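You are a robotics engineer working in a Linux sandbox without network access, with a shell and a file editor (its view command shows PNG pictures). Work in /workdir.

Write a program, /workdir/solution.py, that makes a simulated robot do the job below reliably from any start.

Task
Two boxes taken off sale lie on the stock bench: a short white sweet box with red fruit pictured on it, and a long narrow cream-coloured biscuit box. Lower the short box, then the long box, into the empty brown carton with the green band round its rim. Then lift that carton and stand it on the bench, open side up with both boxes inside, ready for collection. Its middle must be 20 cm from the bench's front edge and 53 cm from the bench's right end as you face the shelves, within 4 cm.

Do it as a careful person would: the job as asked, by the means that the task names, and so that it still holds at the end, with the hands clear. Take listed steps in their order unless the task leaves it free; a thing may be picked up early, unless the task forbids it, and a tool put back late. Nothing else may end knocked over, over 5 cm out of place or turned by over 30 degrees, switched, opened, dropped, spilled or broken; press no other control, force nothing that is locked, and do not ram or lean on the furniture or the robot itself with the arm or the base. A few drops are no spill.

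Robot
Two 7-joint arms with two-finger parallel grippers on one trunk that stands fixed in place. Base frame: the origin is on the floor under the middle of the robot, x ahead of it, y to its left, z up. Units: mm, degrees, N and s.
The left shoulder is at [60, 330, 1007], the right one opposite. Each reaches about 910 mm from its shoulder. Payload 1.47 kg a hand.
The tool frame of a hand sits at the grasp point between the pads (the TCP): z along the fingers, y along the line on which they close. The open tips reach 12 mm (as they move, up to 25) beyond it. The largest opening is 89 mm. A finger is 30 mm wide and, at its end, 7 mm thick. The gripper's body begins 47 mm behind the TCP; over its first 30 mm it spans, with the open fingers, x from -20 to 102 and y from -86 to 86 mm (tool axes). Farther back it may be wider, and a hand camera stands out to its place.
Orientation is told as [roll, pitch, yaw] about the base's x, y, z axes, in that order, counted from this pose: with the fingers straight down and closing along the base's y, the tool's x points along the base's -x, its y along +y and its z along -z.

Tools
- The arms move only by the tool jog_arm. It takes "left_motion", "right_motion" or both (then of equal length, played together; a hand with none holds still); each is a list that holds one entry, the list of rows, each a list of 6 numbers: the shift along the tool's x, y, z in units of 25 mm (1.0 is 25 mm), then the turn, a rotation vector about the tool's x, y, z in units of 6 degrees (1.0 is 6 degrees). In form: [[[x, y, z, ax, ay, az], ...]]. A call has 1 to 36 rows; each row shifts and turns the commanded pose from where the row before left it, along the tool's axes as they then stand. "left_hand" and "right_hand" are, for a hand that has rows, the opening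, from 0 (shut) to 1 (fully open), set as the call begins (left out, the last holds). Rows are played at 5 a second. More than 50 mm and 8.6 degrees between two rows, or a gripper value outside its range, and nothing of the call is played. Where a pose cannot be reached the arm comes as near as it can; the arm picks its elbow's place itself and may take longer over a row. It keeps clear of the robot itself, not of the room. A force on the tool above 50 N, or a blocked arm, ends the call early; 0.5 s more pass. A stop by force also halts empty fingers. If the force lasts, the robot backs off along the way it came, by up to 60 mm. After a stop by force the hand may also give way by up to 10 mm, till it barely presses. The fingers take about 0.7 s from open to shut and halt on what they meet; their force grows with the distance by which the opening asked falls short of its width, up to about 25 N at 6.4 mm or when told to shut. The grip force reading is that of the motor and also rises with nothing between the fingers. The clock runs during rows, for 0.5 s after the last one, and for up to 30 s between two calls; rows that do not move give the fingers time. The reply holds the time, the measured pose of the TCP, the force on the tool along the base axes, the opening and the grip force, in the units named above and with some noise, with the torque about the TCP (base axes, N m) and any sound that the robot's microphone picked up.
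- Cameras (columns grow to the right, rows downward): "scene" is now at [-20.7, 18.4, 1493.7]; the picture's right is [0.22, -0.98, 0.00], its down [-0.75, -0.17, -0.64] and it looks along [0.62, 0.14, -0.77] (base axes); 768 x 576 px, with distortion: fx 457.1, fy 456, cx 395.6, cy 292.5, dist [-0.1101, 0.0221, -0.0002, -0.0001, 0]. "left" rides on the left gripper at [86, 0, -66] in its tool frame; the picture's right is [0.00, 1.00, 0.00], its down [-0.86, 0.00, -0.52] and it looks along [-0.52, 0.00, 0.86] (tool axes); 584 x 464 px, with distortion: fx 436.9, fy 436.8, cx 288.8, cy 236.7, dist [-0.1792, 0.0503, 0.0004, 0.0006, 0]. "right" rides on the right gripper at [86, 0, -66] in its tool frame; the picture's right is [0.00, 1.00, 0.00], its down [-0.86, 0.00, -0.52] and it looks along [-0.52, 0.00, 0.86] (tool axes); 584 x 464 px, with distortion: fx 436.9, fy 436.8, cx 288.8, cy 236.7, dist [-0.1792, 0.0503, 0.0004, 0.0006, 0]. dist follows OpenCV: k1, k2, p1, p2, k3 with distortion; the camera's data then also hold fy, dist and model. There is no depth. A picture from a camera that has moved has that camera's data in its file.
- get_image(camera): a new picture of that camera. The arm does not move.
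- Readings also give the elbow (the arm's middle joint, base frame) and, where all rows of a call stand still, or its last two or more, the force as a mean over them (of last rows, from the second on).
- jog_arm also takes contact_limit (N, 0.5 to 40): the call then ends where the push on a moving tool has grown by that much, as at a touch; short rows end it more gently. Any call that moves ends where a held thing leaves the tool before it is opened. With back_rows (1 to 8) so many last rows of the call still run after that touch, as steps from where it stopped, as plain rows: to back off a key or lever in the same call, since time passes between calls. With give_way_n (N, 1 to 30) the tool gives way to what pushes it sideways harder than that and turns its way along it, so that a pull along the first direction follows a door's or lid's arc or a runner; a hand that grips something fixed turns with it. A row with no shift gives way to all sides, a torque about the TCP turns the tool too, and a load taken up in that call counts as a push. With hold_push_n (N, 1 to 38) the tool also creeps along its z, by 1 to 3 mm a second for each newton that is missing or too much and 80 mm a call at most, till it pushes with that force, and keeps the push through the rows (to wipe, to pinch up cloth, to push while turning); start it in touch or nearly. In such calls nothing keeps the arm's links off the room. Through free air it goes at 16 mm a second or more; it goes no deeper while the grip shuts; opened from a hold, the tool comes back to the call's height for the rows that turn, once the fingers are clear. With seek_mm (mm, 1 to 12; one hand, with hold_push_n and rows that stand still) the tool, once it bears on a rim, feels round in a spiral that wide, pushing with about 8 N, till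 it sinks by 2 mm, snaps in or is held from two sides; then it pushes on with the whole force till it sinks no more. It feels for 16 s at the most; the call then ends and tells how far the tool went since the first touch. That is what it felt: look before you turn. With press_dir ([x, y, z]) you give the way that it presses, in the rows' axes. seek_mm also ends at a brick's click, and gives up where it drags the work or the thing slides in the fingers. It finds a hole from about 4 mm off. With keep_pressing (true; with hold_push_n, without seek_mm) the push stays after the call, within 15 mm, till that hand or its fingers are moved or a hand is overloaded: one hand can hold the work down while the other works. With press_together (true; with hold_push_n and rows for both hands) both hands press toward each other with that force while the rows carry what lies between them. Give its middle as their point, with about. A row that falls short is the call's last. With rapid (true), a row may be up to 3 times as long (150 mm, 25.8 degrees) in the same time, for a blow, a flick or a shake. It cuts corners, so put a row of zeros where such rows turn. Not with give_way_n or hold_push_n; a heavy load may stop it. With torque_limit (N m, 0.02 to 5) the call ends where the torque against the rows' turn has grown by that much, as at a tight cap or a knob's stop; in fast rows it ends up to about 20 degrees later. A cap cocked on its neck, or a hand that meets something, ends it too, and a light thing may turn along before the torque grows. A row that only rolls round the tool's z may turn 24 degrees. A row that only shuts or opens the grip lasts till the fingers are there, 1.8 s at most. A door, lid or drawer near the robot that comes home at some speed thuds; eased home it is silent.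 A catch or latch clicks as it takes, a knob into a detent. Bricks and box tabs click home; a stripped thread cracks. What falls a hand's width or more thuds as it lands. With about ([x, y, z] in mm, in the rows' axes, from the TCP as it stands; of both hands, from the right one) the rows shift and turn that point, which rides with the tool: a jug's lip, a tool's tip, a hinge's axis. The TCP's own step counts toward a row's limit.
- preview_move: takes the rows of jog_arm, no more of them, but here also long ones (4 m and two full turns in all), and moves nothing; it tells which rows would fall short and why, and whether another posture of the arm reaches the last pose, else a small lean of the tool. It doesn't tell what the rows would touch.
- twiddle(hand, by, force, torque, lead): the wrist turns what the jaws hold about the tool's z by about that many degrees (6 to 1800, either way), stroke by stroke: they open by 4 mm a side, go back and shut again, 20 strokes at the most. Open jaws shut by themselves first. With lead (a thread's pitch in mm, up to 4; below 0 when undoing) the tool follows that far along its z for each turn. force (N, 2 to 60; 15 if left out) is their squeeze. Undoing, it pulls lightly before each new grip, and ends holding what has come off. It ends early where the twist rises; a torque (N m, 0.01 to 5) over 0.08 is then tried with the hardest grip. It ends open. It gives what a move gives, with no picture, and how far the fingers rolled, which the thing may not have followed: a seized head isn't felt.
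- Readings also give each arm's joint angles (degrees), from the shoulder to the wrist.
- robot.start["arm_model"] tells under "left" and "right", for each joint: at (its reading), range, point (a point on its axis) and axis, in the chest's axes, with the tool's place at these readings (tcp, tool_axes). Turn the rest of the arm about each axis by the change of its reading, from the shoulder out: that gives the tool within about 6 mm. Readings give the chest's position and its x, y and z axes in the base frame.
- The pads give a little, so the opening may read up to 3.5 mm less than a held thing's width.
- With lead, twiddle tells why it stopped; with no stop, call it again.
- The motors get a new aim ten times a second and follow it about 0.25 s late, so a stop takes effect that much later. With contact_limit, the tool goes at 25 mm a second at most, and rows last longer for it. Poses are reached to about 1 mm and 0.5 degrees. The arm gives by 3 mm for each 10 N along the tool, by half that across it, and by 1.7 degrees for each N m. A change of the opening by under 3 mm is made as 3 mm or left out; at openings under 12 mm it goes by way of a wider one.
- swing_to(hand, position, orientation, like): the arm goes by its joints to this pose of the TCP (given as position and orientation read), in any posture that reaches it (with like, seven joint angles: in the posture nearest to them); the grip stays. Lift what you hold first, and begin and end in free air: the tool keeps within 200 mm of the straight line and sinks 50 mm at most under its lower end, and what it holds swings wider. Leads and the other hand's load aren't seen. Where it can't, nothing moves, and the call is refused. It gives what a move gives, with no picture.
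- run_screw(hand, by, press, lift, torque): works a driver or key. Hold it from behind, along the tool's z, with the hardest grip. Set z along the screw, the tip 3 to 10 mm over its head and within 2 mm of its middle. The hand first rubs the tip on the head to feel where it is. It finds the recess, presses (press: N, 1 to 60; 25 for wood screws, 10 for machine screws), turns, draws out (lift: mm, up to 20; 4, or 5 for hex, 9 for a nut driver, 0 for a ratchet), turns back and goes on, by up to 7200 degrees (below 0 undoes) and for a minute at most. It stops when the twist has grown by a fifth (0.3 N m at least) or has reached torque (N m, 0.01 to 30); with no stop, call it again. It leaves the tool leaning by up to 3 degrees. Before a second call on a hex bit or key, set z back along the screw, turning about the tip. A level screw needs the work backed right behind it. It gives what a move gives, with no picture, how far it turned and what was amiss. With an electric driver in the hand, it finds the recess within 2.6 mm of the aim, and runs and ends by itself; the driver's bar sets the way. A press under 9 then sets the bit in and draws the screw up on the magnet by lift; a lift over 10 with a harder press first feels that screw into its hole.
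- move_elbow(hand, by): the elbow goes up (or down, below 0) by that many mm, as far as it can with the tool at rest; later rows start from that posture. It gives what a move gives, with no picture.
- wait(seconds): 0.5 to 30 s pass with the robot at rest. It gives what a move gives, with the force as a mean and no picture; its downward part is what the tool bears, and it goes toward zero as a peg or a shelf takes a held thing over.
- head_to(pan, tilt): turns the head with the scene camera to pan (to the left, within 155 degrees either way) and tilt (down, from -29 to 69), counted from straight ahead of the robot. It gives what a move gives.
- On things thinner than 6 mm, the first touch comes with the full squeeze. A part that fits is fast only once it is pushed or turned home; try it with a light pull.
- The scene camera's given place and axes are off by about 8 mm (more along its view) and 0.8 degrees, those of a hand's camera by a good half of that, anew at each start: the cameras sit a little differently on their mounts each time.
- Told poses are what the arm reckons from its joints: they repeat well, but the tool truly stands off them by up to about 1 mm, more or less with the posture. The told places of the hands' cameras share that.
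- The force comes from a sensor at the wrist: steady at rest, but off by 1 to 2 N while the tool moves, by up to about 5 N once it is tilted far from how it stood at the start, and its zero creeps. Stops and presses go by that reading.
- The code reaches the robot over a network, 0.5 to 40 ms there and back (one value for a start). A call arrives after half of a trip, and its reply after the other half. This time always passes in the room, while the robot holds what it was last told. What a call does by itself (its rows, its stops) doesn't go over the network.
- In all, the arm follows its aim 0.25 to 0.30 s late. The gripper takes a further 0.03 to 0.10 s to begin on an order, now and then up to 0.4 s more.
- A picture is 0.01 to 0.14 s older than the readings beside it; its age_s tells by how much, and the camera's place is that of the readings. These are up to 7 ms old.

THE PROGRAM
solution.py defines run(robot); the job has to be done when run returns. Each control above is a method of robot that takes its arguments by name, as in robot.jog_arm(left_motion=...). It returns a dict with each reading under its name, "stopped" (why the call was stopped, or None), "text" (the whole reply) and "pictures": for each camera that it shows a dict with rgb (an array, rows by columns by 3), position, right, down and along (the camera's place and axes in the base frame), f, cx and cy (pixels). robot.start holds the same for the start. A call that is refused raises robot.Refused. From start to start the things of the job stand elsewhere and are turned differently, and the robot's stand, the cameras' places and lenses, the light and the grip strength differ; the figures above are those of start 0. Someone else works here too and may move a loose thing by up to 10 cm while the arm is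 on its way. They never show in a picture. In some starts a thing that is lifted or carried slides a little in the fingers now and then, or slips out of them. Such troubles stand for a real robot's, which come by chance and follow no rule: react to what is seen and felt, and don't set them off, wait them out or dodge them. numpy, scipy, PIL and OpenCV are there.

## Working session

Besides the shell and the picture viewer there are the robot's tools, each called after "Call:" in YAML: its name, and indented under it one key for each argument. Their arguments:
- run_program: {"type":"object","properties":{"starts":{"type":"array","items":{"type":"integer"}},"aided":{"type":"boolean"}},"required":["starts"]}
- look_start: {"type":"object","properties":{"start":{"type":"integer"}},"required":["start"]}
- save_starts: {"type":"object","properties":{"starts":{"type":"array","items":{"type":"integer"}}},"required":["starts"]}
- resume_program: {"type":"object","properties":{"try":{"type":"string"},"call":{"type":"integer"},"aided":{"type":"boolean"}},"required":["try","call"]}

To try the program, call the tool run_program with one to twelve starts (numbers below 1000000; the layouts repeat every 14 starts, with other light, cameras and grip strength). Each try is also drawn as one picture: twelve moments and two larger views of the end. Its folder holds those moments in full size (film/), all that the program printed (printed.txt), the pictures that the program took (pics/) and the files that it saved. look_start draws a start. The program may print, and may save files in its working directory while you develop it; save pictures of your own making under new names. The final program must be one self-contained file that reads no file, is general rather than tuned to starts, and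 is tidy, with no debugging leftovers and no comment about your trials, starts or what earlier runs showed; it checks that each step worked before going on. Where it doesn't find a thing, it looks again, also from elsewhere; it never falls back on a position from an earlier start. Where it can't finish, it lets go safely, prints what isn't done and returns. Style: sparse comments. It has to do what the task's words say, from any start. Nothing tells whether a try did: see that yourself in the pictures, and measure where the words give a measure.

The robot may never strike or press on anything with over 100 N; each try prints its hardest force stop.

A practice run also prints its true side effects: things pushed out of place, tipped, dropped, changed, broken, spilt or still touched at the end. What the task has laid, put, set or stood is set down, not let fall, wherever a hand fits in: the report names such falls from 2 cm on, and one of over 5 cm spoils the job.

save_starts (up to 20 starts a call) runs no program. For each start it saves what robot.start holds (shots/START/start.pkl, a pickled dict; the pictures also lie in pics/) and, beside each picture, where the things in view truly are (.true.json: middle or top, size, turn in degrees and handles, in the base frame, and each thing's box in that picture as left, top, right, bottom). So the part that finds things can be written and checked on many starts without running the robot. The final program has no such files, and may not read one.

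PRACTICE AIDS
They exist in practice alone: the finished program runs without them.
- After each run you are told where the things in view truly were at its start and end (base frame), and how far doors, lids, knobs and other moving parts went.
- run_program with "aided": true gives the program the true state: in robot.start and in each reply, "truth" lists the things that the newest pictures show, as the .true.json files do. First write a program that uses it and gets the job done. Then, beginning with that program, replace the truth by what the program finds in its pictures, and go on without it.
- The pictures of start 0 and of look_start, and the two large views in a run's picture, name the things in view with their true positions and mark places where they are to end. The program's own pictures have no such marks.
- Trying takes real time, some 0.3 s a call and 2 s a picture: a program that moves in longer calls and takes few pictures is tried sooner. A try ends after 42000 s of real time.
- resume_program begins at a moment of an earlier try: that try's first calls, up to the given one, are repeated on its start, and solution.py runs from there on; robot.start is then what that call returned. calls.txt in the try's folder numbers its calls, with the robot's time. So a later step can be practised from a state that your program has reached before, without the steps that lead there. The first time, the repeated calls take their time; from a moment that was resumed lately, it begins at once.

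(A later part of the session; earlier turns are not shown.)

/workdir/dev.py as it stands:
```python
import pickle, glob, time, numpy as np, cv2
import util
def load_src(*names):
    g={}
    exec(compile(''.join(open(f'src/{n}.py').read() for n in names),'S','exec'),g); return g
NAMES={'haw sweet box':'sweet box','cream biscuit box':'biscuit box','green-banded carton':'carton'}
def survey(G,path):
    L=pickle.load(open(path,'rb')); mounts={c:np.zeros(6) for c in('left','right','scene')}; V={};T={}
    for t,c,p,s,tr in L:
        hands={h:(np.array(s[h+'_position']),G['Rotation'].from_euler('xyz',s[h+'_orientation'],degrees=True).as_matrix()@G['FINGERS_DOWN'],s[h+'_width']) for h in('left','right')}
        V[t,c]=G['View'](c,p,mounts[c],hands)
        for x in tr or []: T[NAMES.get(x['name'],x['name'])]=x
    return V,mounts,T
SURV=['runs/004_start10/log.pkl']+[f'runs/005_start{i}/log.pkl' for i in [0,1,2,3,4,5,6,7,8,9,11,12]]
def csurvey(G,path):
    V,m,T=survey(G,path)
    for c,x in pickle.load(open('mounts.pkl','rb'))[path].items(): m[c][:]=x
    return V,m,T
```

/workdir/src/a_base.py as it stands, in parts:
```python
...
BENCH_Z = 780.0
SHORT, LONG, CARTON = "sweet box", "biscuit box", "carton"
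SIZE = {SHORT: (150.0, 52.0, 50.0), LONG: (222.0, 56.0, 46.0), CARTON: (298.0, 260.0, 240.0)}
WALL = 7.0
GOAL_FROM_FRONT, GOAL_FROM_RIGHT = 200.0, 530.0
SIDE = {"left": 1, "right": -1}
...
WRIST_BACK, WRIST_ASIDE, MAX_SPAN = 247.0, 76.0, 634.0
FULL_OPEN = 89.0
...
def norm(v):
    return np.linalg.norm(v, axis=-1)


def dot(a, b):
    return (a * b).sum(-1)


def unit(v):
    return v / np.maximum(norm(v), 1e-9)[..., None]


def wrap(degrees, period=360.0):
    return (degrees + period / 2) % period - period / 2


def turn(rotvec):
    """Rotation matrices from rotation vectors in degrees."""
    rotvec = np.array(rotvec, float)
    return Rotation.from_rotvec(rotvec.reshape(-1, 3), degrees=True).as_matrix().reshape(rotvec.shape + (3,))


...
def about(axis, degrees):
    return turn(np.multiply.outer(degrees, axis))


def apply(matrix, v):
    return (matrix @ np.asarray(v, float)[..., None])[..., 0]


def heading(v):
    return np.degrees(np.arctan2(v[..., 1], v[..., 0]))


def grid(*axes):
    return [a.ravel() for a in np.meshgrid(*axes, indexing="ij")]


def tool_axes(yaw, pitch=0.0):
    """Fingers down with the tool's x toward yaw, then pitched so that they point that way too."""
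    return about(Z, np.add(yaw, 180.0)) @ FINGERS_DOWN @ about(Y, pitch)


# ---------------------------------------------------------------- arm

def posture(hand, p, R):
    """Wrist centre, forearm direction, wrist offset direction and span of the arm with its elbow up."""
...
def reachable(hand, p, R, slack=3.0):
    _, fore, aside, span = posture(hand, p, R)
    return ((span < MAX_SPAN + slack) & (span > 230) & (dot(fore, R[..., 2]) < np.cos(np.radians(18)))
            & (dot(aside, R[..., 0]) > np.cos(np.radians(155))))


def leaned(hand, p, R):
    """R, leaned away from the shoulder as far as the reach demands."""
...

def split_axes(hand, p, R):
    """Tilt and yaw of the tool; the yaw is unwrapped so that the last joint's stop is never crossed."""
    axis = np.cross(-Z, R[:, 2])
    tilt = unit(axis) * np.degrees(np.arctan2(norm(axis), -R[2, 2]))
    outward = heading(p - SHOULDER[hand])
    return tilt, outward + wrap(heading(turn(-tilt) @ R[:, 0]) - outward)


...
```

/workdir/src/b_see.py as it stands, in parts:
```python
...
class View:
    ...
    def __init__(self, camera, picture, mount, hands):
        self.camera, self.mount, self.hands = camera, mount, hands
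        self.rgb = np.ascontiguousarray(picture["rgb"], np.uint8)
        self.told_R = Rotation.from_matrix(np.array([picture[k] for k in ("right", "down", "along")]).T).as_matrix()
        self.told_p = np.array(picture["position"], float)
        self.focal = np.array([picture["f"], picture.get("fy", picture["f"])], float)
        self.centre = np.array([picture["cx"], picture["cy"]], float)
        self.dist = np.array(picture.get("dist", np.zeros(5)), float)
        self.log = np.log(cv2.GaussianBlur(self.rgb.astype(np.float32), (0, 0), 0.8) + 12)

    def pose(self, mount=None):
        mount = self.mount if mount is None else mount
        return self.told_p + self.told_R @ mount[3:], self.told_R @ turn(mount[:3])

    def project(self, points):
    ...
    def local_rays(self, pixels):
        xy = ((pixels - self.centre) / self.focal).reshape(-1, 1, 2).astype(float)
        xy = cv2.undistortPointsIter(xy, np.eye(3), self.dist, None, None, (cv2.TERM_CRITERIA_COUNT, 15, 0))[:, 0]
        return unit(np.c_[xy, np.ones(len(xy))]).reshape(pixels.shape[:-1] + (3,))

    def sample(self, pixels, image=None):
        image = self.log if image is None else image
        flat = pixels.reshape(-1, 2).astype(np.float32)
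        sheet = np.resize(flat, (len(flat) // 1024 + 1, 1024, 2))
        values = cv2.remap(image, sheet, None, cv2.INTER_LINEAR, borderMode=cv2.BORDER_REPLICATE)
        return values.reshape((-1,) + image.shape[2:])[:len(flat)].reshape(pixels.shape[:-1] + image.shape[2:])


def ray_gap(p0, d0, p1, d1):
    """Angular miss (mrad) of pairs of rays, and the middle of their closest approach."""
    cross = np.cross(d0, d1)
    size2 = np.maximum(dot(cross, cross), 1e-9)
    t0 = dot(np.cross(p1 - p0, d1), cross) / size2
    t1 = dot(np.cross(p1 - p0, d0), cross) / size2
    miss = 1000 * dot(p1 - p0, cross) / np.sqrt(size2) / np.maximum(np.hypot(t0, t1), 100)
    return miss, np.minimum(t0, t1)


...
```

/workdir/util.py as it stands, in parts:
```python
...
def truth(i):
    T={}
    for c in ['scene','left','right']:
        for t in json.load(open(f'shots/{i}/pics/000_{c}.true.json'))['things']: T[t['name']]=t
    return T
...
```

View /workdir/view/a.png

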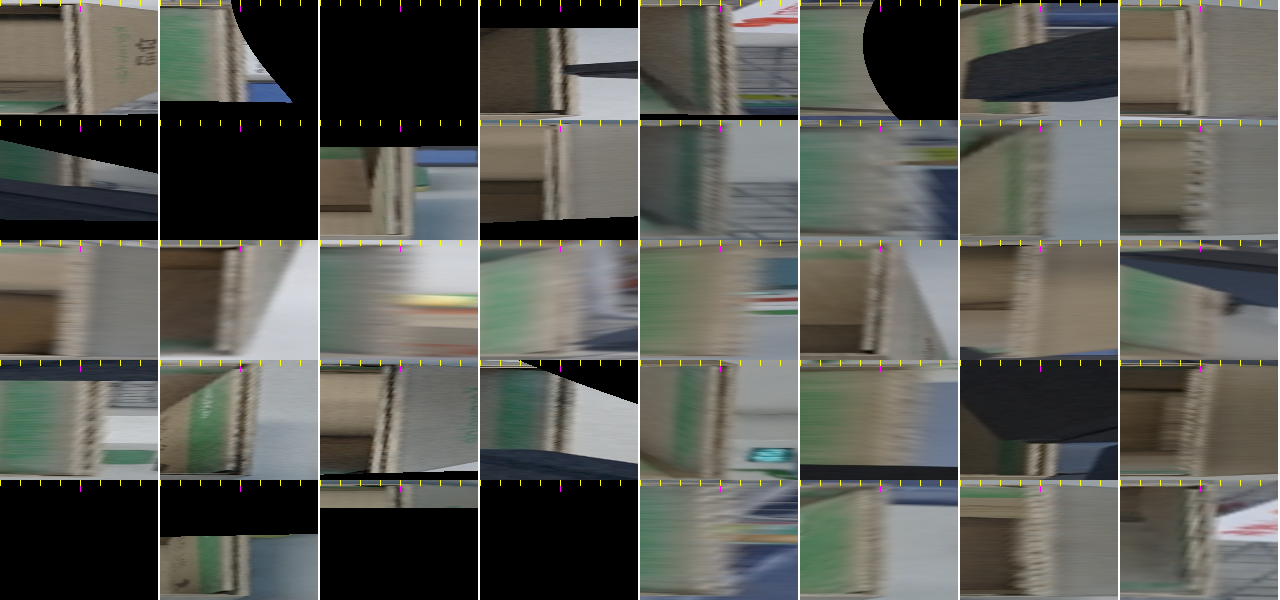

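```bash
cd /workdir; python3 - <<'EOF'
s=open('src/a_base.py').read()
s=s.replace('''SHORT, LONG, CARTON = "sweet box", "biscuit box", "carton"
SIZE = {SHORT: (150.0, 52.0, 50.0), LONG: (222.0, 56.0, 46.0), CARTON: (298.0, 260.0, 240.0)}
''','''SHORT, LONG, CARTON, BENCH = "sweet box", "biscuit box", "carton", "bench"
SIZE = {SHORT: (150.0, 52.0, 50.0), LONG: (222.0, 56.0, 46.0), CARTON: (302.0, 263.0, 240.0), BENCH: (720.0, 1360.0, 0.0)}
''')
s=s.replace('''# ---------------------------------------------------------------- arm
''','''class Block:
    """A cuboid with its middle p and axes R."""

    def __init__(self, name, size, p, R):
        self.name, self.size, self.p, self.R = name, np.array(size, float), np.array(p, float), np.array(R, float)

    @property
    def yaw(self):
        return float(heading(self.R[:, 0]))

    def world(self, local):
        return self.p + np.asarray(local, float) @ self.R.T

    def local(self, points):
        return (points - self.p) @ self.R

    def moved(self, change):
        """The block shifted (mm) and turned (degrees) in its own axes."""
        return Block(self.name, self.size, self.world(change[:3]), self.R @ turn(change[3:]))

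    def distance(self, points):
        over = np.abs(self.local(points)) - self.size / 2
        return norm(np.maximum(over, 0)) + np.minimum(over.max(-1), 0)

    def hides(self, eye, points, margin=3.0):
        """Whether the block stands between the eye and each point; a carton is open at the top."""
        start, way = self.local(eye), (points - eye) @ self.R
        way = np.where(np.abs(way) < 1e-6, 1e-6, way)
        half = self.size / 2 + margin
        a, b = (-half - start) / way, (half - start) / way
        enter, leave = np.minimum(a, b).max(-1), np.maximum(a, b).min(-1)
        hidden = (enter < leave) & (enter < 1) & (leave > 0)
        if self.name == CARTON:
            at_rim = start + way * ((self.size[2] / 2 - start[2]) / way[..., 2:])
            through = (np.abs(at_rim[..., :2]) < self.size[:2] / 2 - WALL - margin).all(-1) | (enter < 0)
            hidden &= ~(through & (leave > 1))
        return hidden


# ---------------------------------------------------------------- arm
''')
s=s.replace('''def split_axes(''','''def tip_reach(width):
    """How far the fingertips stand beyond the grasp point."""
    return np.sqrt(55.0 ** 2 - (width / 2 - 8.9) ** 2) - 30.0


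def hand_balls(width):
    """Spheres (x, y, z, radius) that cover the hand, in its own axes."""
    half, tip = width / 2, tip_reach(width)
    knuckle = 58.0 + 0.32 * width
    balls = [(90, 0, -76, 24), (55, 0, -100, 16), (-33, 0, -97, 29), (0, 0, -160, 42), (0, 0, -200, 42), (0, 0, -245, 43)]
    for s in (-1, 1):
        balls += [(x, s * (half + 4), tip - 4, 4) for x in (-11, 0, 11)]
        balls += [(x, s * (half + 6), tip - 17, 6) for x in (-9, 9)]
        balls += [(x, s * (half + 9), tip - 32, 9) for x in (-7, 7)]
        balls += [(x, s * (knuckle - 10), z, 10) for x in (-7, 7) for z in (-52, -68)]
        balls += [(0, s * (half + 14), tip - 48, 15), (0, s * 33, -64, 21), (0, s * 25, -95, 30), (0, s * 14, -130, 38)]
    return np.array(balls + [(0, 48, -160, 13)], float)


def robot_balls(hand, p, R, width):
    """Centres and radii of spheres that cover the hand and the forearm at these poses."""
    balls = hand_balls(width)
    wrist, fore, aside, _ = posture(hand, p, R)
    across = np.cross(aside, R[..., 2])
    links = [wrist + 40 * aside] + [wrist + s * 45 * across - back * fore for s in (-1, 1) for back in (0, 55)]
    links += [wrist - back * fore for back in (0, 110, 160, 210, 270, 330)]
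    centres = np.concatenate([p[..., None, :] + balls[:, :3] @ np.swapaxes(R, -1, -2), np.stack(links, -2)], -2)
    return centres, np.r_[balls[:, 3], [44] * 6, 48, 52, 56, 62, 66]


def split_axes(''')
open('src/a_base.py','w').write(s)

s=open('src/b_see.py').read()
s=s.replace('''        self.camera, self.mount, self.hands = camera, mount, hands
''','''        self.camera, self.mount, self.hands, self.mask = camera, mount, hands, None
''')
s=s.replace('''

def ray_gap(''','''
    def free_of_robot(self):
        if self.mask is None:
            self.mask = np.zeros(self.rgb.shape[:2], np.uint8)
            self.mask[3:-3, 3:-3] = 255
            eye, R = self.pose()
            rim = np.array([(np.cos(a), np.sin(a), 0) for a in np.arange(12) * np.pi / 6]) @ R.T
            for hand, state in self.hands.items():
                for centre, radius in zip(*robot_balls(hand, *state)):
                    if (centre - eye) @ R[:, 2] > radius + 25 and not (hand == self.camera and radius > 16):
                        outline = self.project(centre + (radius + (3 if hand == self.camera else 8)) * rim)
                        cv2.fillConvexPoly(self.mask, cv2.convexHull(outline.astype(np.int32)), 0)
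        return self.mask

    def sees(self, points, others=()):
        """Pixels of these points, and which of them are in open view."""
        pixels = self.project(points)
        seen = self.sample(pixels, self.free_of_robot()) > 250
        for other in others:
            seen &= ~other.hides(self.pose()[0], points)
        return pixels, seen


def ray_gap(''')
open('src/b_see.py','w').write(s)
EOF
cat > src/c_find.py <<'EOF'

# ---------------------------------------------------------------- finding things

def outline_map(views, z, low, high, others, cell):
    """Direction of the edges that lie in the level plane z, as doubled angles averaged over the views."""
    xs, ys = np.arange(low[0], high[0], cell), np.arange(low[1], high[1], cell)
    points = np.stack(np.broadcast_arrays(xs[:, None], ys, z), -1)
    total, count = np.zeros(points.shape[:2], complex), np.zeros(points.shape[:2])
    for view in views:
        pixels, seen = view.sees(points, others)
        seen = cv2.erode(seen.astype(np.uint8), np.ones((3, 3))) > 0
        image = view.sample(pixels)
        gx, gy = cv2.Sobel(image, -1, 0, 1, scale=0.25), cv2.Sobel(image, -1, 1, 0, scale=0.25)
        doubled = ((gx + 1j * gy) ** 2).mean(-1)
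        total += seen * doubled / (np.abs(doubled) + 0.05 ** 2)
        count += seen
    return xs, ys, total / np.maximum(count + 0.3, 1)


def rectangle_peaks(views, name, size, z, low, high, others, yaws, keep, cell=3.0):
    """The level blocks whose top outline is best borne out by the pictures."""
    margin = norm(np.array(size[:2])) / 2 + 10
    xs, ys, field = outline_map(views, z, np.subtract(low, margin), np.add(high, margin), others, cell)
    n = int(margin / cell)
    offsets = np.stack(np.meshgrid(*[np.arange(-n, n + 1) * cell] * 2, indexing="ij"), -1)
    shape = [cv2.getOptimalDFTSize(k) for k in field.shape]
    spectrum = np.fft.fft2(field, shape)
    scores = []
    for yaw in yaws:
        over = np.abs(offsets @ about(Z, yaw)[:2, :2]) - np.array(size[:2]) / 2
        sides = np.maximum(1 - np.abs(over) / (1.3 * cell), 0) * (over[..., ::-1] < -cell)
        sides /= sides.sum((0, 1)) * 2
        kernel = (sides[..., 0] - sides[..., 1]) * np.exp(-2j * np.radians(yaw))
        scores.append(np.fft.ifft2(spectrum * np.fft.fft2(kernel, shape)).real[2 * n:len(xs), 2 * n:len(ys)])
    scores = np.array(scores)
    best, peaks = scores.max(0), []
    for _ in range(keep):
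        i, j = np.unravel_index(best.argmax(), best.shape)
        peaks.append(Block(name, size, (xs[i + n], ys[j + n], z - size[2] / 2), about(Z, yaws[scores[:, i, j].argmax()])))
        best[max(i - 5, 0):i + 6, max(j - 5, 0):j + 6] = -1
    return peaks


def edge_pieces(size, length=28.0):
    """Short pieces of a cuboid's edges: their points, directions and the two faces that meet there."""
    points, ways, faces = [], [], []
    for k in range(3):
        i, j = (k + 1) % 3, (k + 2) % 3
        count = int(round(size[k] / length))
        along = np.linspace(-size[k] / 2 + 3, size[k] / 2 - 3, 6 * count).reshape(count, 6)
        for a, b in ((-1, -1), (-1, 1), (1, -1), (1, 1)):
            for piece in along:
                faces.append([a * np.eye(3)[i], b * np.eye(3)[j]])
                points.append(np.sum(faces[-1], 0) * size / 2 + np.outer(piece, np.eye(3)[k]))
                ways.append(np.eye(3)[k])
    return np.array(points), np.array(ways), np.array(faces)


def match_edges(view, block, others, reach):
    """For the pieces of the block's edges that the view shows: where the nearest strong edge lies in the picture."""
    local, ways, faces = edge_pieces(block.size)
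    eye = view.pose()[0]
    middle = local.mean(1)
    facing = dot(faces, unit(block.local(eye) - middle)[:, None])
    pixels, seen = view.sees(block.world(local), others)
    tangent = view.project(block.world(middle + ways)) - view.project(block.world(middle))
    use = seen.all(1) & (facing.max(1) > 0.02) & (norm(tangent) > 0.15) & ~((facing.max(1) < 0.12) & (faces[..., 2].sum(1) < 1))
    if block.name == BENCH:
        use &= (faces[..., 2].sum(1) > 0) & (faces[..., 0].sum(1) < 1)
    if not use.any():
        return None
    pixels, middle, normal = pixels[use], middle[use], unit(tangent[use])[:, ::-1] * [1, -1]
    scale = view.focal[0] / norm(block.world(middle) - eye)
    steps = np.arange(-24, 25) / 24.0 * (np.maximum(reach * scale, 2.0)[:, None] * 1.6)
    probe = pixels[:, None] + steps[:, :, None, None] * normal[:, None, None]
    shift = np.maximum(0.7, 0.5 * scale)[:, None, None, None] * normal[:, None, None]
    strength = norm((view.sample(probe + shift) - view.sample(probe - shift)).mean(2)) / np.sqrt(3)
    peak = np.zeros(strength.shape, bool)
    peak[:, 1:-1] = (strength[:, 1:-1] >= strength[:, 2:]) & (strength[:, 1:-1] > strength[:, :-2])
    merit = peak * strength / (strength + 0.08) * np.exp(-2.0 * np.linspace(-1, 1, 49) ** 2)
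    pick = (np.arange(len(middle)), merit.argmax(1))
    weight = peak[pick] * strength[pick] ** 2 / (strength[pick] ** 2 + 0.025 ** 2)
    return middle, normal, dot(view.project(block.world(middle)), normal) + steps[pick], weight, scale, np.abs(ways[use]).argmax(1)


def fit_edges(views, block, others=(), free=(0, 1, 5), reaches=(8.0, 5.0, 3.0, 2.5)):
    """Moves the block till its edges lie on those in the pictures; tells the share of edge pieces that agree."""
    basis = np.eye(6)[list(free)]
    for reach in reaches:
        matches = [(view, m) for view in views for m in [match_edges(view, block, others, reach)] if m]
        if not matches:
            return block, 0.0, 0
        weight, scale, axis = (np.concatenate([m[k] for _, m in matches]) for k in (3, 4, 5))
        noise = np.hypot(0.6, 0.8 * scale)

        def misses(b):
            return np.concatenate([dot(v.project(b.world(m[0])), m[1]) - m[2] for v, m in matches]) / noise

        for _ in range(3):
            miss = misses(block)
            slope = np.stack([(misses(block.moved(0.1 * e)) - miss) / 0.1 for e in basis], 1)
            trust = weight / (1 + (miss / (0.4 * reach)) ** 2)
            normal_matrix = slope.T @ (slope * trust[:, None]) + 0.05 * np.eye(len(basis))
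            block = block.moved(-np.linalg.solve(normal_matrix, slope.T @ (miss * trust)) @ basis)
    agree = weight * np.exp(-0.5 * (misses(block) / 1.3) ** 2)
    share = min(agree[axis == k].sum() / ((axis == k).sum() + 0.5) for k in (0, 1))
    return block, float((share + agree.mean()) / 2), len(agree)


def face_colours(views, block, others, local, normal):
    """Log colours, one array for each view, at points of a face."""
    points = block.world(local)
    for view in views:
        pixels, seen = view.sees(points, others)
        if seen.mean() > 0.4 and unit(view.pose()[0] - points.mean(0)) @ block.R @ normal > 0.25:
            yield view.sample(pixels[seen])
EOF
cat > t3.py <<'EOF'
from dev import *
import sys
np.set_printoptions(precision=1,suppress=True,linewidth=200)
G=load_src('a_base','b_see','c_find'); globals().update(G)
def true_block(name,t):
    yaw=t['yaw']+(0 if name==LONG else 90)
    return Block(name,SIZE[name],t['centre'],about(Z,yaw))
for path in SURV[int(sys.argv[1]):int(sys.argv[2])]:
    V,m,T=csurvey(G,path); views=[v for k,v in V.items() if k!=('v0','scene')]; t0=time.time(); print(path)
    others=[]
    for name in (CARTON,SHORT,LONG,BENCH):
        size=SIZE[name]
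        if name==BENCH: P=rectangle_peaks(views,name,size,BENCH_Z,(600,-250),(900,150),others,np.arange(-6,6.1,.75),3,5.)
        else: P=rectangle_peaks(views,name,size,BENCH_Z+size[2],(330,-720),(950,680),others,np.arange(0,180,3.),4)
        t1=time.time()
        F=[fit_edges(views,b,others) for b in P]
        if name==BENCH:
            tb=T.get('stock bench'); tb=Block(name,size,tb['top'] if tb else (767,-50,780),np.eye(3))
        else: tb=true_block(name,T[name])
        print('  %-12s'%name,' | '.join('%s %.1f q%.2f n%d'%((b.p-tb.p)[:2],wrap(b.yaw-tb.yaw,180),q,n) for b,q,n in F),round(t1-t0,1),round(time.time()-t1,1)); t0=time.time()
        if name==CARTON: others=[tb]
EOF
python3 t3.py 0 5
```

```text
runs/004_start10/log.pkl
  carton       [1.8 1.2] -0.1 q0.73 n346 | [-11.    1.8] -0.2 q0.49 n340 | [-93.7   3.3] 0.2 q0.37 n378 | [  2.6 -26.4] 0.9 q0.39 n362 0.6 0.5
  sweet box    [-0.7  0.8] 0.6 q0.70 n63 | [-238.6  677.7] -16.4 q0.47 n124 | [-167.1  672.1] -16.2 q0.45 n122 | [-187.9  673.8] -15.8 q0.42 n123 0.4 0.2
  biscuit box  [1.6 1. ] 0.6 q0.80 n166 | [ 240.5 -667.7] 17.3 q0.50 n78 | [-17.    2.4] 0.6 q0.57 n160 | [ 171.5 -682.9] 17.3 q0.25 n92 0.5 0.2
  bench        [3.  1.2] -0.1 q0.52 n407 | [ 3.1 40.1] -0.1 q0.53 n409 | [  2.9 -39.7] -0.1 q0.47 n393 0.4 0.7
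runs/005_start0/log.pkl
  carton       [0.3 1.6] -0.3 q0.73 n434 | [-10.4  -1.3] -0.4 q0.41 n425 | [-3.1 19.8] -1.1 q0.38 n422 | [-29.3  -6.7] -0.8 q0.34 n424 0.6 0.5
  sweet box    [0.1 2.2] 0.3 q0.76 n122 | [-163.2  695.1] -45.1 q0.42 n89 | [-172.5  643.1] -45.1 q0.49 n97 | [-175.6  625.9] -45.7 q0.51 n100 0.4 0.2
  biscuit box  [0.5 1.7] -0.4 q0.81 n131 | [ 150.1 -627.8] 45.7 q0.50 n150 | [ 191.6 -686.6] 44.9 q0.46 n168 | [ 373.7 -289.6] -74.3 q0.47 n52 0.5 0.2
  bench        [3.  3.5] 0.0 q0.60 n415 | [ 3.  41.6] 0.0 q0.55 n414 | [  3.1 -87.1] 0.0 q0.43 n385 0.3 0.7
runs/005_start1/log.pkl
  carton       [-0.9 -0.6] 0.5 q0.80 n429 | [-14.3   4.1] 0.9 q0.36 n433 | [-37.8  10.7] 1.0 q0.36 n434 | [ -3.2 -13.7] -1.4 q0.35 n435 0.6 0.5
  sweet box    [-1.1 -0.6] -0.3 q0.87 n138 | [-191.6  599.1] 45.1 q0.46 n106 | [-174.1  666.2] 45.3 q0.52 n97 | [-179.1  647. ] 45.3 q0.54 n101 0.4 0.2
  biscuit box  [-0.6 -0.4] 0.1 q0.85 n134 | [ 212.9 -618.8] -44.7 q0.51 n162 | [485.9  24.7] 19.9 q0.26 n86 | [ 151.8 -654.7] -45.6 q0.37 n177 0.5 0.2
  bench        [ 1.9 -0.7] -0.0 q0.60 n402 | [ 2.  37.9] -0.0 q0.56 n398 | [  1.9 -39.2] -0.0 q0.42 n404 0.3 0.7
runs/005_start2/log.pkl
  carton       [-0.3  0.8] 0.1 q0.78 n386 | [-13.1   0.7] 0.1 q0.49 n387 | [45.   1.8] -0.1 q0.46 n388 | [-18.9  20.8] -88.7 q0.49 n392 0.5 0.5
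  sweet box    [0.  0.4] 0.1 q0.80 n118 | [117.3 614.2] 65.5 q0.46 n133 | [ 66.2 615.5] 65.4 q0.50 n136 | [ 46.5 615.8] 66.2 q0.46 n142 0.4 0.2
  biscuit box  [-1.2  0.5] 0.4 q0.76 n182 | [ -98.8 -581.3] -64.8 q0.38 n153 | [ -70.5 -648.1] -65.3 q0.48 n144 | [16.9  0. ] 0.3 q0.52 n178 0.5 0.2
  bench        [52.   1.2] 0.1 q0.62 n410 | [52.  39.9] 0.1 q0.53 n433 | [ 52.2 -39.2] 0.1 q0.45 n396 0.4 0.7
runs/005_start3/log.pkl
  carton       [ 0.5 -0.1] 0.5 q0.76 n376 | [-11.2  -1.1] 0.4 q0.38 n380 | [-15.1  24.5] -89.5 q0.46 n366 | [  2.5 -17.9] 1.9 q0.37 n383 0.6 0.5
  sweet box    [ 0.5 -0.1] 0.3 q0.84 n113 | [-161.2  759.2] 29.6 q0.40 n98 | [-95.5 781.1] 28.9 q0.47 n102 | [-112.7  774.8] 29.6 q0.48 n100 0.4 0.2
  biscuit box  [0. 0.] 0.1 q0.83 n132 | [  94.3 -766.4] -29.0 q0.36 n145 | [ 125.2 -772.4] -28.8 q0.38 n140 | [ 355.1 -195.1] -16.6 q0.44 n61 0.5 0.2
  bench        [ 2.8 -0. ] 0.0 q0.64 n315 | [ 2.8 40.4] 0.0 q0.53 n316 | [  2.8 -34. ] 0.0 q0.43 n315 0.3 0.7
```

```bash
cd /workdir; sed -i 's/BENCH: (720.0, 1360.0, 0.0)/BENCH: (720.0, 1400.0, 0.0)/' src/a_base.py; python3 - <<'EOF'
s=open('src/c_find.py').read()
s=s[:s.index('def face_colours')]
s+='''def colour_shares(views, block, others):
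    """Shares of a box's visible faces that are red, yellow to orange, and dark, next to its own white."""
    half, sums = block.size / 2, np.zeros(4)
    for view in views:
        eye, colours = block.local(view.pose()[0]), []
        for k in range(3):
            if abs(eye[k]) - half[k] > 0.3 * norm(eye):
                axes = [[np.sign(eye[k]) * half[k]] if i == k else np.arange(5 - half[i], half[i] - 4, 3) for i in range(3)]
                pixels, seen = view.sees(block.world(np.stack(grid(*axes), 1)), others)
                colours.append(view.sample(pixels[seen]) if seen.any() else np.zeros((0, 3)))
        colours = np.concatenate(colours) if colours else []
        if len(colours) > 80:
            r, g, b = (colours - np.median(colours[colours[:, 2] >= np.percentile(colours[:, 2], 70)], 0)).T
            sums += [((r - g > 0.3) & (g - b < 0.6 * (r - g))).sum(), ((r - b > 0.12) & (g - b > 0.3 * (r - b))).sum(),
                     (np.maximum(r, g) < -0.7).sum(), len(colours)]
    return sums[:3] / max(sums[3], 1)


def carton_colours(views, block):
    """Share of the band at the carton's foot that is green, and of its walls that is brown."""
    half, green, brown = block.size / 2, [0.0], [0.0]
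    for view in views:
        eye = block.local(view.pose()[0])
        for k in range(2):
            if abs(eye[k]) - half[k] > 0.2 * norm(eye):
                axes = [[np.sign(eye[k]) * half[k]] if i == k else np.linspace(-0.85, 0.85, 15) * half[i] for i in range(2)]
                pixels, seen = view.sees(block.world(np.stack(grid(*axes, [12 - half[2], 90.0]), 1)))
                seen = seen.reshape(-1, 2).all(1)
                band, wall = view.sample(pixels).reshape(-1, 2, 3)[seen].transpose(1, 0, 2)
                green += list((band - wall)[:, 1] - (band - wall)[:, 0] > 0.15)
                brown += list(wall[:, 0] - wall[:, 2] > 0.03)
    return np.mean(green), np.mean(brown)


def clutter_points(views, known):
    """Points on whatever else stands on the bench, by a plane sweep over three pictures taken side by side."""
    first = views[0]
    eye, R = first.pose()
    pixels = np.stack(np.meshgrid(*[np.arange(0, n, 2.0) for n in first.rgb.shape[1::-1]]), -1)
    rays = first.local_rays(pixels) @ R.T
    greys = [cv2.GaussianBlur(v.log.mean(2), (0, 0), 0.7) - cv2.GaussianBlur(v.log.mean(2), (0, 0), 4) for v in views]
    base = first.sample(pixels, greys[0])
    power = cv2.blur(base * base, (5, 5))
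    heights = np.arange(BENCH_Z - 28, BENCH_Z + 330, 7.0)
    scores = []
    for z in heights:
        points = eye + rays * ((z - eye[2]) / np.minimum(rays[..., 2:], -0.2))
        score = 1.0
        for view, grey in zip(views[1:], greys[1:]):
            at, seen = view.sees(points)
            image = view.sample(at, grey)
            likeness = 2 * cv2.blur(base * image, (5, 5)) / (power + cv2.blur(image * image, (5, 5)) + 1e-5)
            score = np.minimum(score, likeness * seen)
        scores.append(score.astype(np.float32))
    scores = np.array(scores)
    z = heights[scores.argmax(0)]
    rival = np.where(np.abs(heights[:, None, None] - z) > 25, scores, -1).max(0)
    points = eye + rays * ((z - eye[2])[..., None] / np.minimum(rays[..., 2:], -0.2))
    good = (scores.max(0) > np.maximum(0.8, rival + 0.15)) & (np.abs(base) > 0.02) & (z > BENCH_Z + 15) & (z < heights[-1])
    points = points[good & (first.sample(pixels, first.free_of_robot()) > 250)]
    for block in known:
        points = points[block.distance(points) > 16]
    if len(points) == 0:
        return points
    return points[cKDTree(points).query_ball_point(points, 14, return_length=True) >= 8]
'''
open('src/c_find.py','w').write(s)
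EOF
cat > t3.py <<'EOF'
from dev import *
import sys
np.set_printoptions(precision=2,suppress=True,linewidth=200)
G=load_src('a_base','b_see','c_find'); globals().update(G)
def true_block(name,t):
    yaw=t['yaw']+(0 if name==LONG else 90)
    return Block(name,SIZE[name],t['centre'],about(Z,yaw))
for path in SURV:
    V,m,T=csurvey(G,path); views=[v for k,v in V.items() if k!=('v0','scene')]
    c=true_block(CARTON,T[CARTON])
    P=rectangle_peaks(views,BENCH,SIZE[BENCH],BENCH_Z,(600,-250),(900,150),[c],np.arange(-6,6.1,.75),2,5.)
    b,q,n=fit_edges(views,P[0],[c])
    print(path[9:17],np.array(carton_colours(views,c)),np.array(carton_colours(views[-1:],c)),*[colour_shares(views,true_block(n,T[n]),[c]) for n in(SHORT,LONG)],*[colour_shares([V['v2',h]],true_block(n,T[n]),[c]) for n,h in((SHORT,'right'),(LONG,'left'))],b.p[:2].round(1),round(b.yaw,2),round(q,2))
EOF
python3 t3.py
```

```text
start10/ [0.96 0.97] [0.94 0.94] [0.17 0.   0.  ] [0.   0.24 0.  ] [0.21 0.   0.  ] [0.   0.05 0.  ] [771.  -29.7] -0.1 0.66
start0/l [0.97 0.92] [0.94 0.94] [0.19 0.   0.05] [0.   0.25 0.  ] [0.2 0.  0. ] [0.   0.04 0.  ] [770.  -27.3] 0.03 0.71
start1/l [0.99 0.97] [0.94 0.88] [0.21 0.   0.07] [0.   0.16 0.  ] [0.19 0.   0.  ] [0.   0.04 0.  ] [768.9  18.6] -0.01 0.74
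start2/l [0.99 0.7 ] [0.94 0.88] [0.13 0.   0.  ] [0.   0.06 0.  ] [0.19 0.   0.  ] [0.   0.07 0.01] [819.  -29.2] 0.12 0.71
start3/l [0.99 0.74] [0.94 0.69] [0.16 0.   0.  ] [0.   0.07 0.  ] [0.2 0.  0. ] [0.   0.07 0.  ] [769.8  20.1] 0.04 0.75
start4/l [0.97 0.48] [0.94 0.62] [0.24 0.   0.07] [0.   0.17 0.01] [0.22 0.   0.  ] [0.   0.05 0.  ] [720.5 -30.1] -0.06 0.67
start5/l [0.99 0.92] [0.94 0.94] [0.36 0.   0.  ] [0.   0.05 0.  ] [0.21 0.   0.  ] [0.   0.05 0.  ] [769.5 -81.9] -0.0 0.64
start6/l [0.99 0.8 ] [0.94 0.94] [0.33 0.   0.  ] [0.   0.07 0.  ] [0.2 0.  0. ] [0.   0.04 0.  ] [770.2  19.9] 0.05 0.73
start7/l [0.97 0.96] [0.94 0.94] [0.12 0.   0.  ] [0.   0.21 0.01] [0.18 0.   0.  ] [0.   0.07 0.  ] [770.1 -29.4] 0.08 0.66
start8/l [0.98 0.99] [0.94 0.94] [0.15 0.   0.  ] [0.   0.08 0.  ] [0.17 0.   0.  ] [0.   0.05 0.  ] [719.5  21.8] 0.13 0.66
start9/l [0.99 0.61] [0.94 0.38] [0.18 0.   0.03] [0.   0.12 0.02] [0.14 0.   0.  ] [0. 0. 0.] [769.1 -80.7] -0.11 0.69
start11/ [0.99 0.9 ] [0.94 0.94] [0.14 0.   0.  ] [0.   0.15 0.01] [0.19 0.   0.  ] [0.   0.06 0.  ] [819.3  19.2] -0.06 0.69
start12/ [0.99 0.84] [0.94 0.88] [0.36 0.   0.  ] [0.  0.2 0. ] [0.21 0.   0.  ] [0.   0.07 0.  ] [769.4 -32.1] -0.03 0.65
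```

```bash
cd /workdir; cat > src/d_plan.py <<'EOF'

# ---------------------------------------------------------------- planning

RIM_Z = BENCH_Z + SIZE[CARTON][2]
FLOOR_Z = BENCH_Z + 4.0
PITCHES, SHIFTS = (0.0, -8.0, 8.0, 15.0, 22.0, 30.0), (0.0, -15.0, 15.0, -30.0, 30.0)
GRIP_DEPTH, RIM_DEPTH, RIM_OPENING = 9.0, 18.0, 52.0
PICK_PLAY, RELEASE_PLAY = 22.0, 12.0


def risk(clearance):
    return 100.0 * np.exp(-np.clip(clearance, -25, 80) / 7.0)


def box_corners(size):
    return np.stack(grid(np.linspace(-0.5, 0.5, 7), (-0.5, 0.5), (-0.5, 0.5)), 1) * size


def held_pose(size, pitch, shift):
    """Middle and axes, in the tool's frame, of a level box gripped shift mm beyond its middle."""
    R = np.swapaxes(tool_axes(0.0, pitch), -1, -2)
    return apply(R, np.stack(np.broadcast_arrays(-shift, 0.0, GRIP_DEPTH - size[2] / 2), -1)), R


def carried(p, R, load):
    """Points fixed in the tool's frame, in the base frame."""
    return p[..., None, :] + load @ np.swapaxes(R, -1, -2)


def aloft(hand, p, R, load, height=RIM_Z + 28.0):
    """The pose above p at which the fingers and their load clear the carton's rim."""
    p = np.array(p, float)
    p[..., 2] = height + 40
    for _ in range(3):
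        lean = leaned(hand, p, R)
        p[..., 2] += height - carried(p, lean, load)[..., 2].min(-1)
    return p, leaned(hand, p, R)


def column(hand, p, R, load, shares):
    """Poses on the way straight up from p till the load is above the rim, leaning where the reach demands."""
    top = aloft(hand, p, R, load)[0]
    ps = p + np.multiply.outer(shares, top - p)
    return ps, leaned(hand, ps, R)


def room_in(carton, points):
    """Distance of points to the carton's walls, as seen from inside it or from above."""
    local = carton.local(points)
    inward = (carton.size[:2] / 2 - WALL - np.abs(local[..., :2])).min(-1)
    above = local[..., 2] - carton.size[2] / 2
    return np.where((inward > 0) & (above > 0), np.hypot(inward, above), np.maximum(inward, above))


class Clutter:
    """Unknown things on the bench, each taken as solid down to the bench."""

    def __init__(self, points):
        self.points = points
        tops = np.where(points[:, 2] > BENCH_Z + 170, np.maximum(points[:, 2], BENCH_Z + 380), points[:, 2])
        solid = [np.c_[points[tops >= z, :2], np.full((tops >= z).sum(), z)] for z in np.arange(BENCH_Z + 10, BENCH_Z + 400, 10)]
        solid = np.unique(np.round(np.vstack(solid + [points, [(0, 0, 0)]]) / 5) * 5, axis=0)
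        self.tree = cKDTree(solid)

    def distance(self, points):
        return np.minimum(self.tree.query(points, distance_upper_bound=100)[0], 100)


def bench_risk(hand, p, R, load, width, obstacles):
    """Risk of going down to these poses on the bench and up again with the load."""
    ps, Rs = column(hand, p, R, load, np.array([0, 0.2, 0.45, 0.7, 1]))
    centres, radii = robot_balls(hand, ps, Rs, width)
    cost = risk(2.0 * (centres[0, ..., 2] - radii - BENCH_Z).min(-1) + 8)
    for obstacle in obstacles:
        cost = cost + risk((obstacle.distance(centres) - radii).min((0, -1)))
        cost = cost + risk(obstacle.distance(carried(ps[1:], Rs[1:], load)).min((0, -1)) + 10)
    return np.where(reachable(hand, p, R) & reachable(hand, ps, Rs).all(0), cost, np.inf)


def pick_options(hand, box, obstacles):
    """For each pitch and shift of the grip: its least risk, and the pose that has it."""
    pitch, shift, flip, roll = grid(PITCHES, SHIFTS, (0.0, 180.0), (0.0, -7.0, 7.0, -14.0, 14.0, -21.0, 21.0, -28.0, 28.0))
    along = apply(about(Z, box.yaw + flip), X)
    rolled = turn(along * roll[:, None])
    R = rolled @ tool_axes(box.yaw + flip, pitch)
    p = box.p + along * shift[:, None] + apply(rolled, Z * (box.size[2] / 2 - GRIP_DEPTH))
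    middle, axes = held_pose(box.size, pitch, shift)
    cost = 0.8 * np.abs(roll) + 0.15 * np.abs(pitch) + 0.2 * np.abs(shift)
    for angle in np.unique(np.abs(roll)):
        k = np.abs(roll) == angle
        cost[k] += bench_risk(hand, p[k], R[k], carried(middle[k], axes[k], box_corners(box.size)), opening_for(box, angle), obstacles)
    cost[np.abs(shift) > max(box.size[0] / 2 - 40, 0)] = np.inf
    best = cost.reshape(len(PITCHES) * len(SHIFTS), -1)
    best = best.argmin(1) + np.arange(len(best)) * best.shape[1]
    return cost[best], p[best], R[best], roll[best]


def opening_for(box, roll):
    return min(box.size[1] + PICK_PLAY + 0.35 * abs(roll), FULL_OPEN)


def spots_in(carton, size, step):
    """Middles and headings for a box that lies on the carton's floor, along its walls."""
    middles, yaws = [], []
    for k in range(4):
        half = (carton.size[:2] / 2 - WALL)[::1 if k % 2 == 0 else -1]
        u, v = [np.arange(-(room // step), room // step + 1) * step for room in (min(half[0] - size[0] / 2 - 8, 26), half[1] - 76)]
        u, v = grid(u, v)
        middles.append(carton.p * [1, 1, 0] + np.c_[u, v, np.full(len(u), FLOOR_Z + size[2] / 2)] @ about(Z, carton.yaw + 90 * k).T)
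        yaws.append(np.full(len(u), carton.yaw + 90.0 * k))
    return np.vstack(middles), np.concatenate(yaws)


def tool_poses(middles, yaws, held):
    """Tool poses that bring a held box to lie level at these places."""
    R = about(Z, yaws) @ np.swapaxes(held[1], -1, -2)
    return middles - apply(R, held[0]), R


def lowering_risk(hand, size, held, middles, yaws, carton):
    """Risk of lowering a held box to these spots, and the lowest parts of the hand and the box down there."""
    p, R = tool_poses(middles, yaws, held)
    load = carried(*held, box_corners(size))
    cost, k = np.full(len(p), np.inf), reachable(hand, p, R)
    if k.any():
        ps, Rs = column(hand, p[k], R[k], load, np.array([0, 0.25, 0.5, 0.7, 0.87, 1]))
        centres, radii = robot_balls(hand, ps, Rs, size[1] + RELEASE_PLAY)
        total = risk((room_in(carton, centres) - radii).min((0, -1))) + risk(room_in(carton, carried(ps, Rs, load)).min((0, -1)))
        total += 0.15 * np.degrees(np.arccos(np.clip(dot(Rs[-1, ..., 2], R[k, :, 2]), -1, 1)))
        cost[k] = np.where(reachable(hand, ps, Rs).all(0), total, np.inf)
    return cost


def neighbour_risk(size, middles, yaws, neighbour):
    """Risk that a box set down at these spots, or the fingers beside it, meet a box that lies there already."""
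    axes = about(Z, yaws)
    fingers = np.stack(grid((-40, 0, 40), np.array([-1, 1]) * (size[1] / 2 + RELEASE_PLAY / 2 + 12), [0.0]), 1)
    return risk(neighbour.distance(carried(middles, axes, np.vstack([fingers, box_corners(size) * [1, 1, 0]]))).min(-1))


def placement_table(hand, size, carton, step=12.0):
    """Risk of lowering the box, for each pitch and shift of the grip and each spot."""
    middles, yaws = spots_in(carton, size, step)
    return np.array([lowering_risk(hand, size, held_pose(size, pitch, shift), middles, yaws, carton)
                     for pitch, shift in zip(*grid(PITCHES, SHIFTS))]), middles, yaws


def company_risk(size, middles, yaws, carton, inside, later):
    """Risk from boxes that lie in the carton already, and the least that is left for the box still to come."""
    cost = np.zeros(len(yaws))
    for neighbour in inside:
        cost += np.minimum(neighbour_risk(size, middles, yaws, neighbour), 400)
    if later:
        hand, later_size = later
        table, spots, headings = placement_table(hand, later_size, carton)
        best = np.minimum(table.min(0), 150)
        cost += [(best + neighbour_risk(later_size, spots, headings, Block("", size, middle, about(Z, yaw)))).min()
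                 for middle, yaw in zip(middles, yaws)]
    return cost


def rim_grips(carton, goal, clutter, lift):
    """Poses of both hands on opposite walls and the carton's turn, such that the whole carry is within reach."""
    best = (np.inf, None, None)
    for quarter in range(4):
        yaw = wrap(carton.yaw + 90 * quarter)
        if abs(yaw) > 75:
            continue
        half = carton.size[:2][::1 if quarter % 2 == 0 else -1] / 2
        places = np.arange(-(half[0] - 45), half[0] - 44, (half[0] - 45) / 4)
        for spin in np.arange(-28.0, 29.0, 7.0):
            stages = [(carton.p + t * (goal - carton.p) * [1, 1, 0] + Z * up, yaw + t * spin)
                      for t, up in ((0, 0), (0, lift), (0.33, lift), (0.67, lift), (1, lift), (1, 0))]
            options = {}
            for hand, side in SIDE.items():
                place, pitch = grid(places, np.arange(0.0, 36.0, 5.0))
                local = np.c_[place, np.full(len(place), side * (half[1] - WALL / 2)), carton.size[2] / 2 - RIM_DEPTH + 0.1 * pitch]
                poses = [(middle + local @ about(Z, angle).T, tool_axes(angle, pitch)) for middle, angle in stages]
                span = np.max([np.where(reachable(hand, p, R), posture(hand, p, R)[3], np.inf) for p, R in poses], 0)
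                cost = (0.2 * pitch + 0.08 * np.abs(place) + 0.3 * np.maximum(span - MAX_SPAN + 20, 0)).reshape(len(places), -1)
                k = cost.argmin(1) + np.arange(len(places)) * cost.shape[1]
                options[hand] = cost.min(1), poses[0][0][k], poses[0][1][k]
            cost = options["left"][0][:, None] + options["right"][0] + 0.25 * np.abs(places[:, None] + places) + 0.15 * abs(spin)
            if len(clutter.points):
                cost += risk(min(Block("", carton.size, middle, about(Z, angle - 90 * quarter)).distance(clutter.points).min()
                                 for middle, angle in stages[2:])).clip(0, 40)
            i, j = np.unravel_index(cost.argmin(), cost.shape)
            if cost[i, j] < best[0]:
                best = cost[i, j], {hand: (options[hand][1][k], options[hand][2][k]) for hand, k in (("left", i), ("right", j))}, spin
    return best
EOF
cat > t4.py <<'EOF'
from dev import *
import sys
np.set_printoptions(precision=1,suppress=True,linewidth=200)
G=load_src('a_base','b_see','c_find','d_plan'); globals().update(G)
BX={0:(767,-50),1:(767,0),2:(817,-50),3:(767,0),4:(717,-50),5:(767,-100),6:(767,0),7:(767,-50),8:(717,0),9:(767,-100),10:(767,-50),11:(817,0),12:(767,-50),13:(767,-50)}
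def layout(i):
    T={NAMES.get(k,k):v for k,v in util.truth(i).items()}
    return {n:Block(n,SIZE[n],T[n]['centre'],about(Z,T[n]['yaw']+(0 if n==LONG else 90))) for n in(SHORT,LONG,CARTON)}
PS=list(zip(*grid(PITCHES,SHIFTS)))
if __name__=='__main__':
  for i in range(14):
    t0=time.time(); W=layout(i); c=W[CARTON]; inside=[]; out=''
    for name,hand in((SHORT,'right'),(LONG,'left')):
        b=W[name]; pc,p,R,roll=pick_options(hand,b,[c])
        tab,mid,yaws=placement_table(hand,b.size,c)
        comp=company_risk(b.size,mid,yaws,c,inside,('left',np.array(SIZE[LONG])) if name==SHORT else None)
        tot=pc[:,None]+tab+comp; g,s=np.unravel_index(tot.argmin(),tot.shape)
        out+=' | pick %.0f place %.0f comp %.0f p%d s%d r%d uv%s %s'%(pc[g],tab[g,s],comp[s],*PS[g],roll[g],c.local(mid[s])[:2].round(),'AB'[round((yaws[s]-c.yaw)/90)%2==0])
        inside=[Block(name,b.size,mid[s],about(Z,yaws[s]))]
    cost,grips,spin=rim_grips(c,np.array([BX[i][0]-160,BX[i][1]-150,900.]),Clutter(np.zeros((0,3))),55)
    print(i,out,'| carry %.0f spin %s'%(cost,spin),round(time.time()-t0,1))
EOF
python3 t4.py
```

```text
0  | pick 1 place 14 comp 29 p-8 s0 r0 uv[-48. -24.] A | pick 3 place 26 comp 3 p0 s-15 r0 uv[48.  0.] A | carry 3 spin 0.0 2.1
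1  | pick 4 place 15 comp 28 p8 s0 r0 uv[-48.   0.] A | pick 1 place 25 comp 3 p8 s0 r0 uv[48. -0.] A | carry 3 spin 0.0 1.7
2  | pick 0 place 30 comp 36 p0 s0 r0 uv[-48.   0.] A | pick 3 place 34 comp 3 p0 s-15 r0 uv[48. -0.] A | carry 6 spin 0.0 2.1
3  | pick 1 place 26 comp 28 p8 s0 r0 uv[48. -0.] A | pick 1 place 24 comp 3 p8 s0 r0 uv[-48.   0.] A | carry 2 spin 0.0 2.0
4  | pick 0 place 9 comp 28 p0 s0 r0 uv[ 48. -12.] A | pick 1 place 24 comp 3 p8 s0 r0 uv[-48.   0.] A | carry 1 spin 0.0 2.3
5  | pick 9 place 10 comp 30 p-8 s-30 r0 uv[48. -0.] A | pick 1 place 27 comp 3 p8 s0 r0 uv[-48.   0.] A | carry 7 spin 0.0 2.0
6  | pick 0 place 31 comp 29 p0 s0 r0 uv[48. -0.] A | pick 3 place 27 comp 3 p0 s-15 r0 uv[-48.   0.] A | carry 3 spin 0.0 1.9
7  | pick 0 place 29 comp 37 p0 s0 r0 uv[48. -0.] A | pick 3 place 34 comp 3 p0 s-15 r0 uv[-48.   0.] A | carry 4 spin 0.0 2.1
8  | pick 1 place 11 comp 28 p-8 s0 r0 uv[48. 24.] A | pick 3 place 25 comp 3 p0 s-15 r0 uv[-48.  -0.] A | carry 2 spin 0.0 1.9
9  | pick 0 place 9 comp 42 p0 s0 r0 uv[-48.  12.] A | pick 8 place 39 comp 3 p-8 s-30 r0 uv[48.  0.] A | carry 7 spin 0.0 2.2
10  | pick 36 place 11 comp 80 p0 s-30 r21 uv[48. 12.] A | pick 6 place 77 comp 3 p0 s-30 r0 uv[-48.   0.] A | carry 4 spin 0.0 1.5
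11  | pick 0 place 11 comp 51 p0 s0 r0 uv[-48.  12.] A | pick 1 place 48 comp 3 p8 s0 r0 uv[48. -0.] A | carry 5 spin 0.0 2.0
12  | pick 17 place 17 comp 29 p8 s15 r7 uv[-48. -12.] A | pick 7 place 26 comp 3 p-8 s-30 r0 uv[48. -0.] A | carry 4 spin 0.0 2.1
13  | pick 0 place 12 comp 32 p0 s0 r0 uv[-48.  12.] A | pick 3 place 31 comp 3 p0 s-15 r0 uv[48. -0.] A | carry 3 spin 0.0 2.1
```

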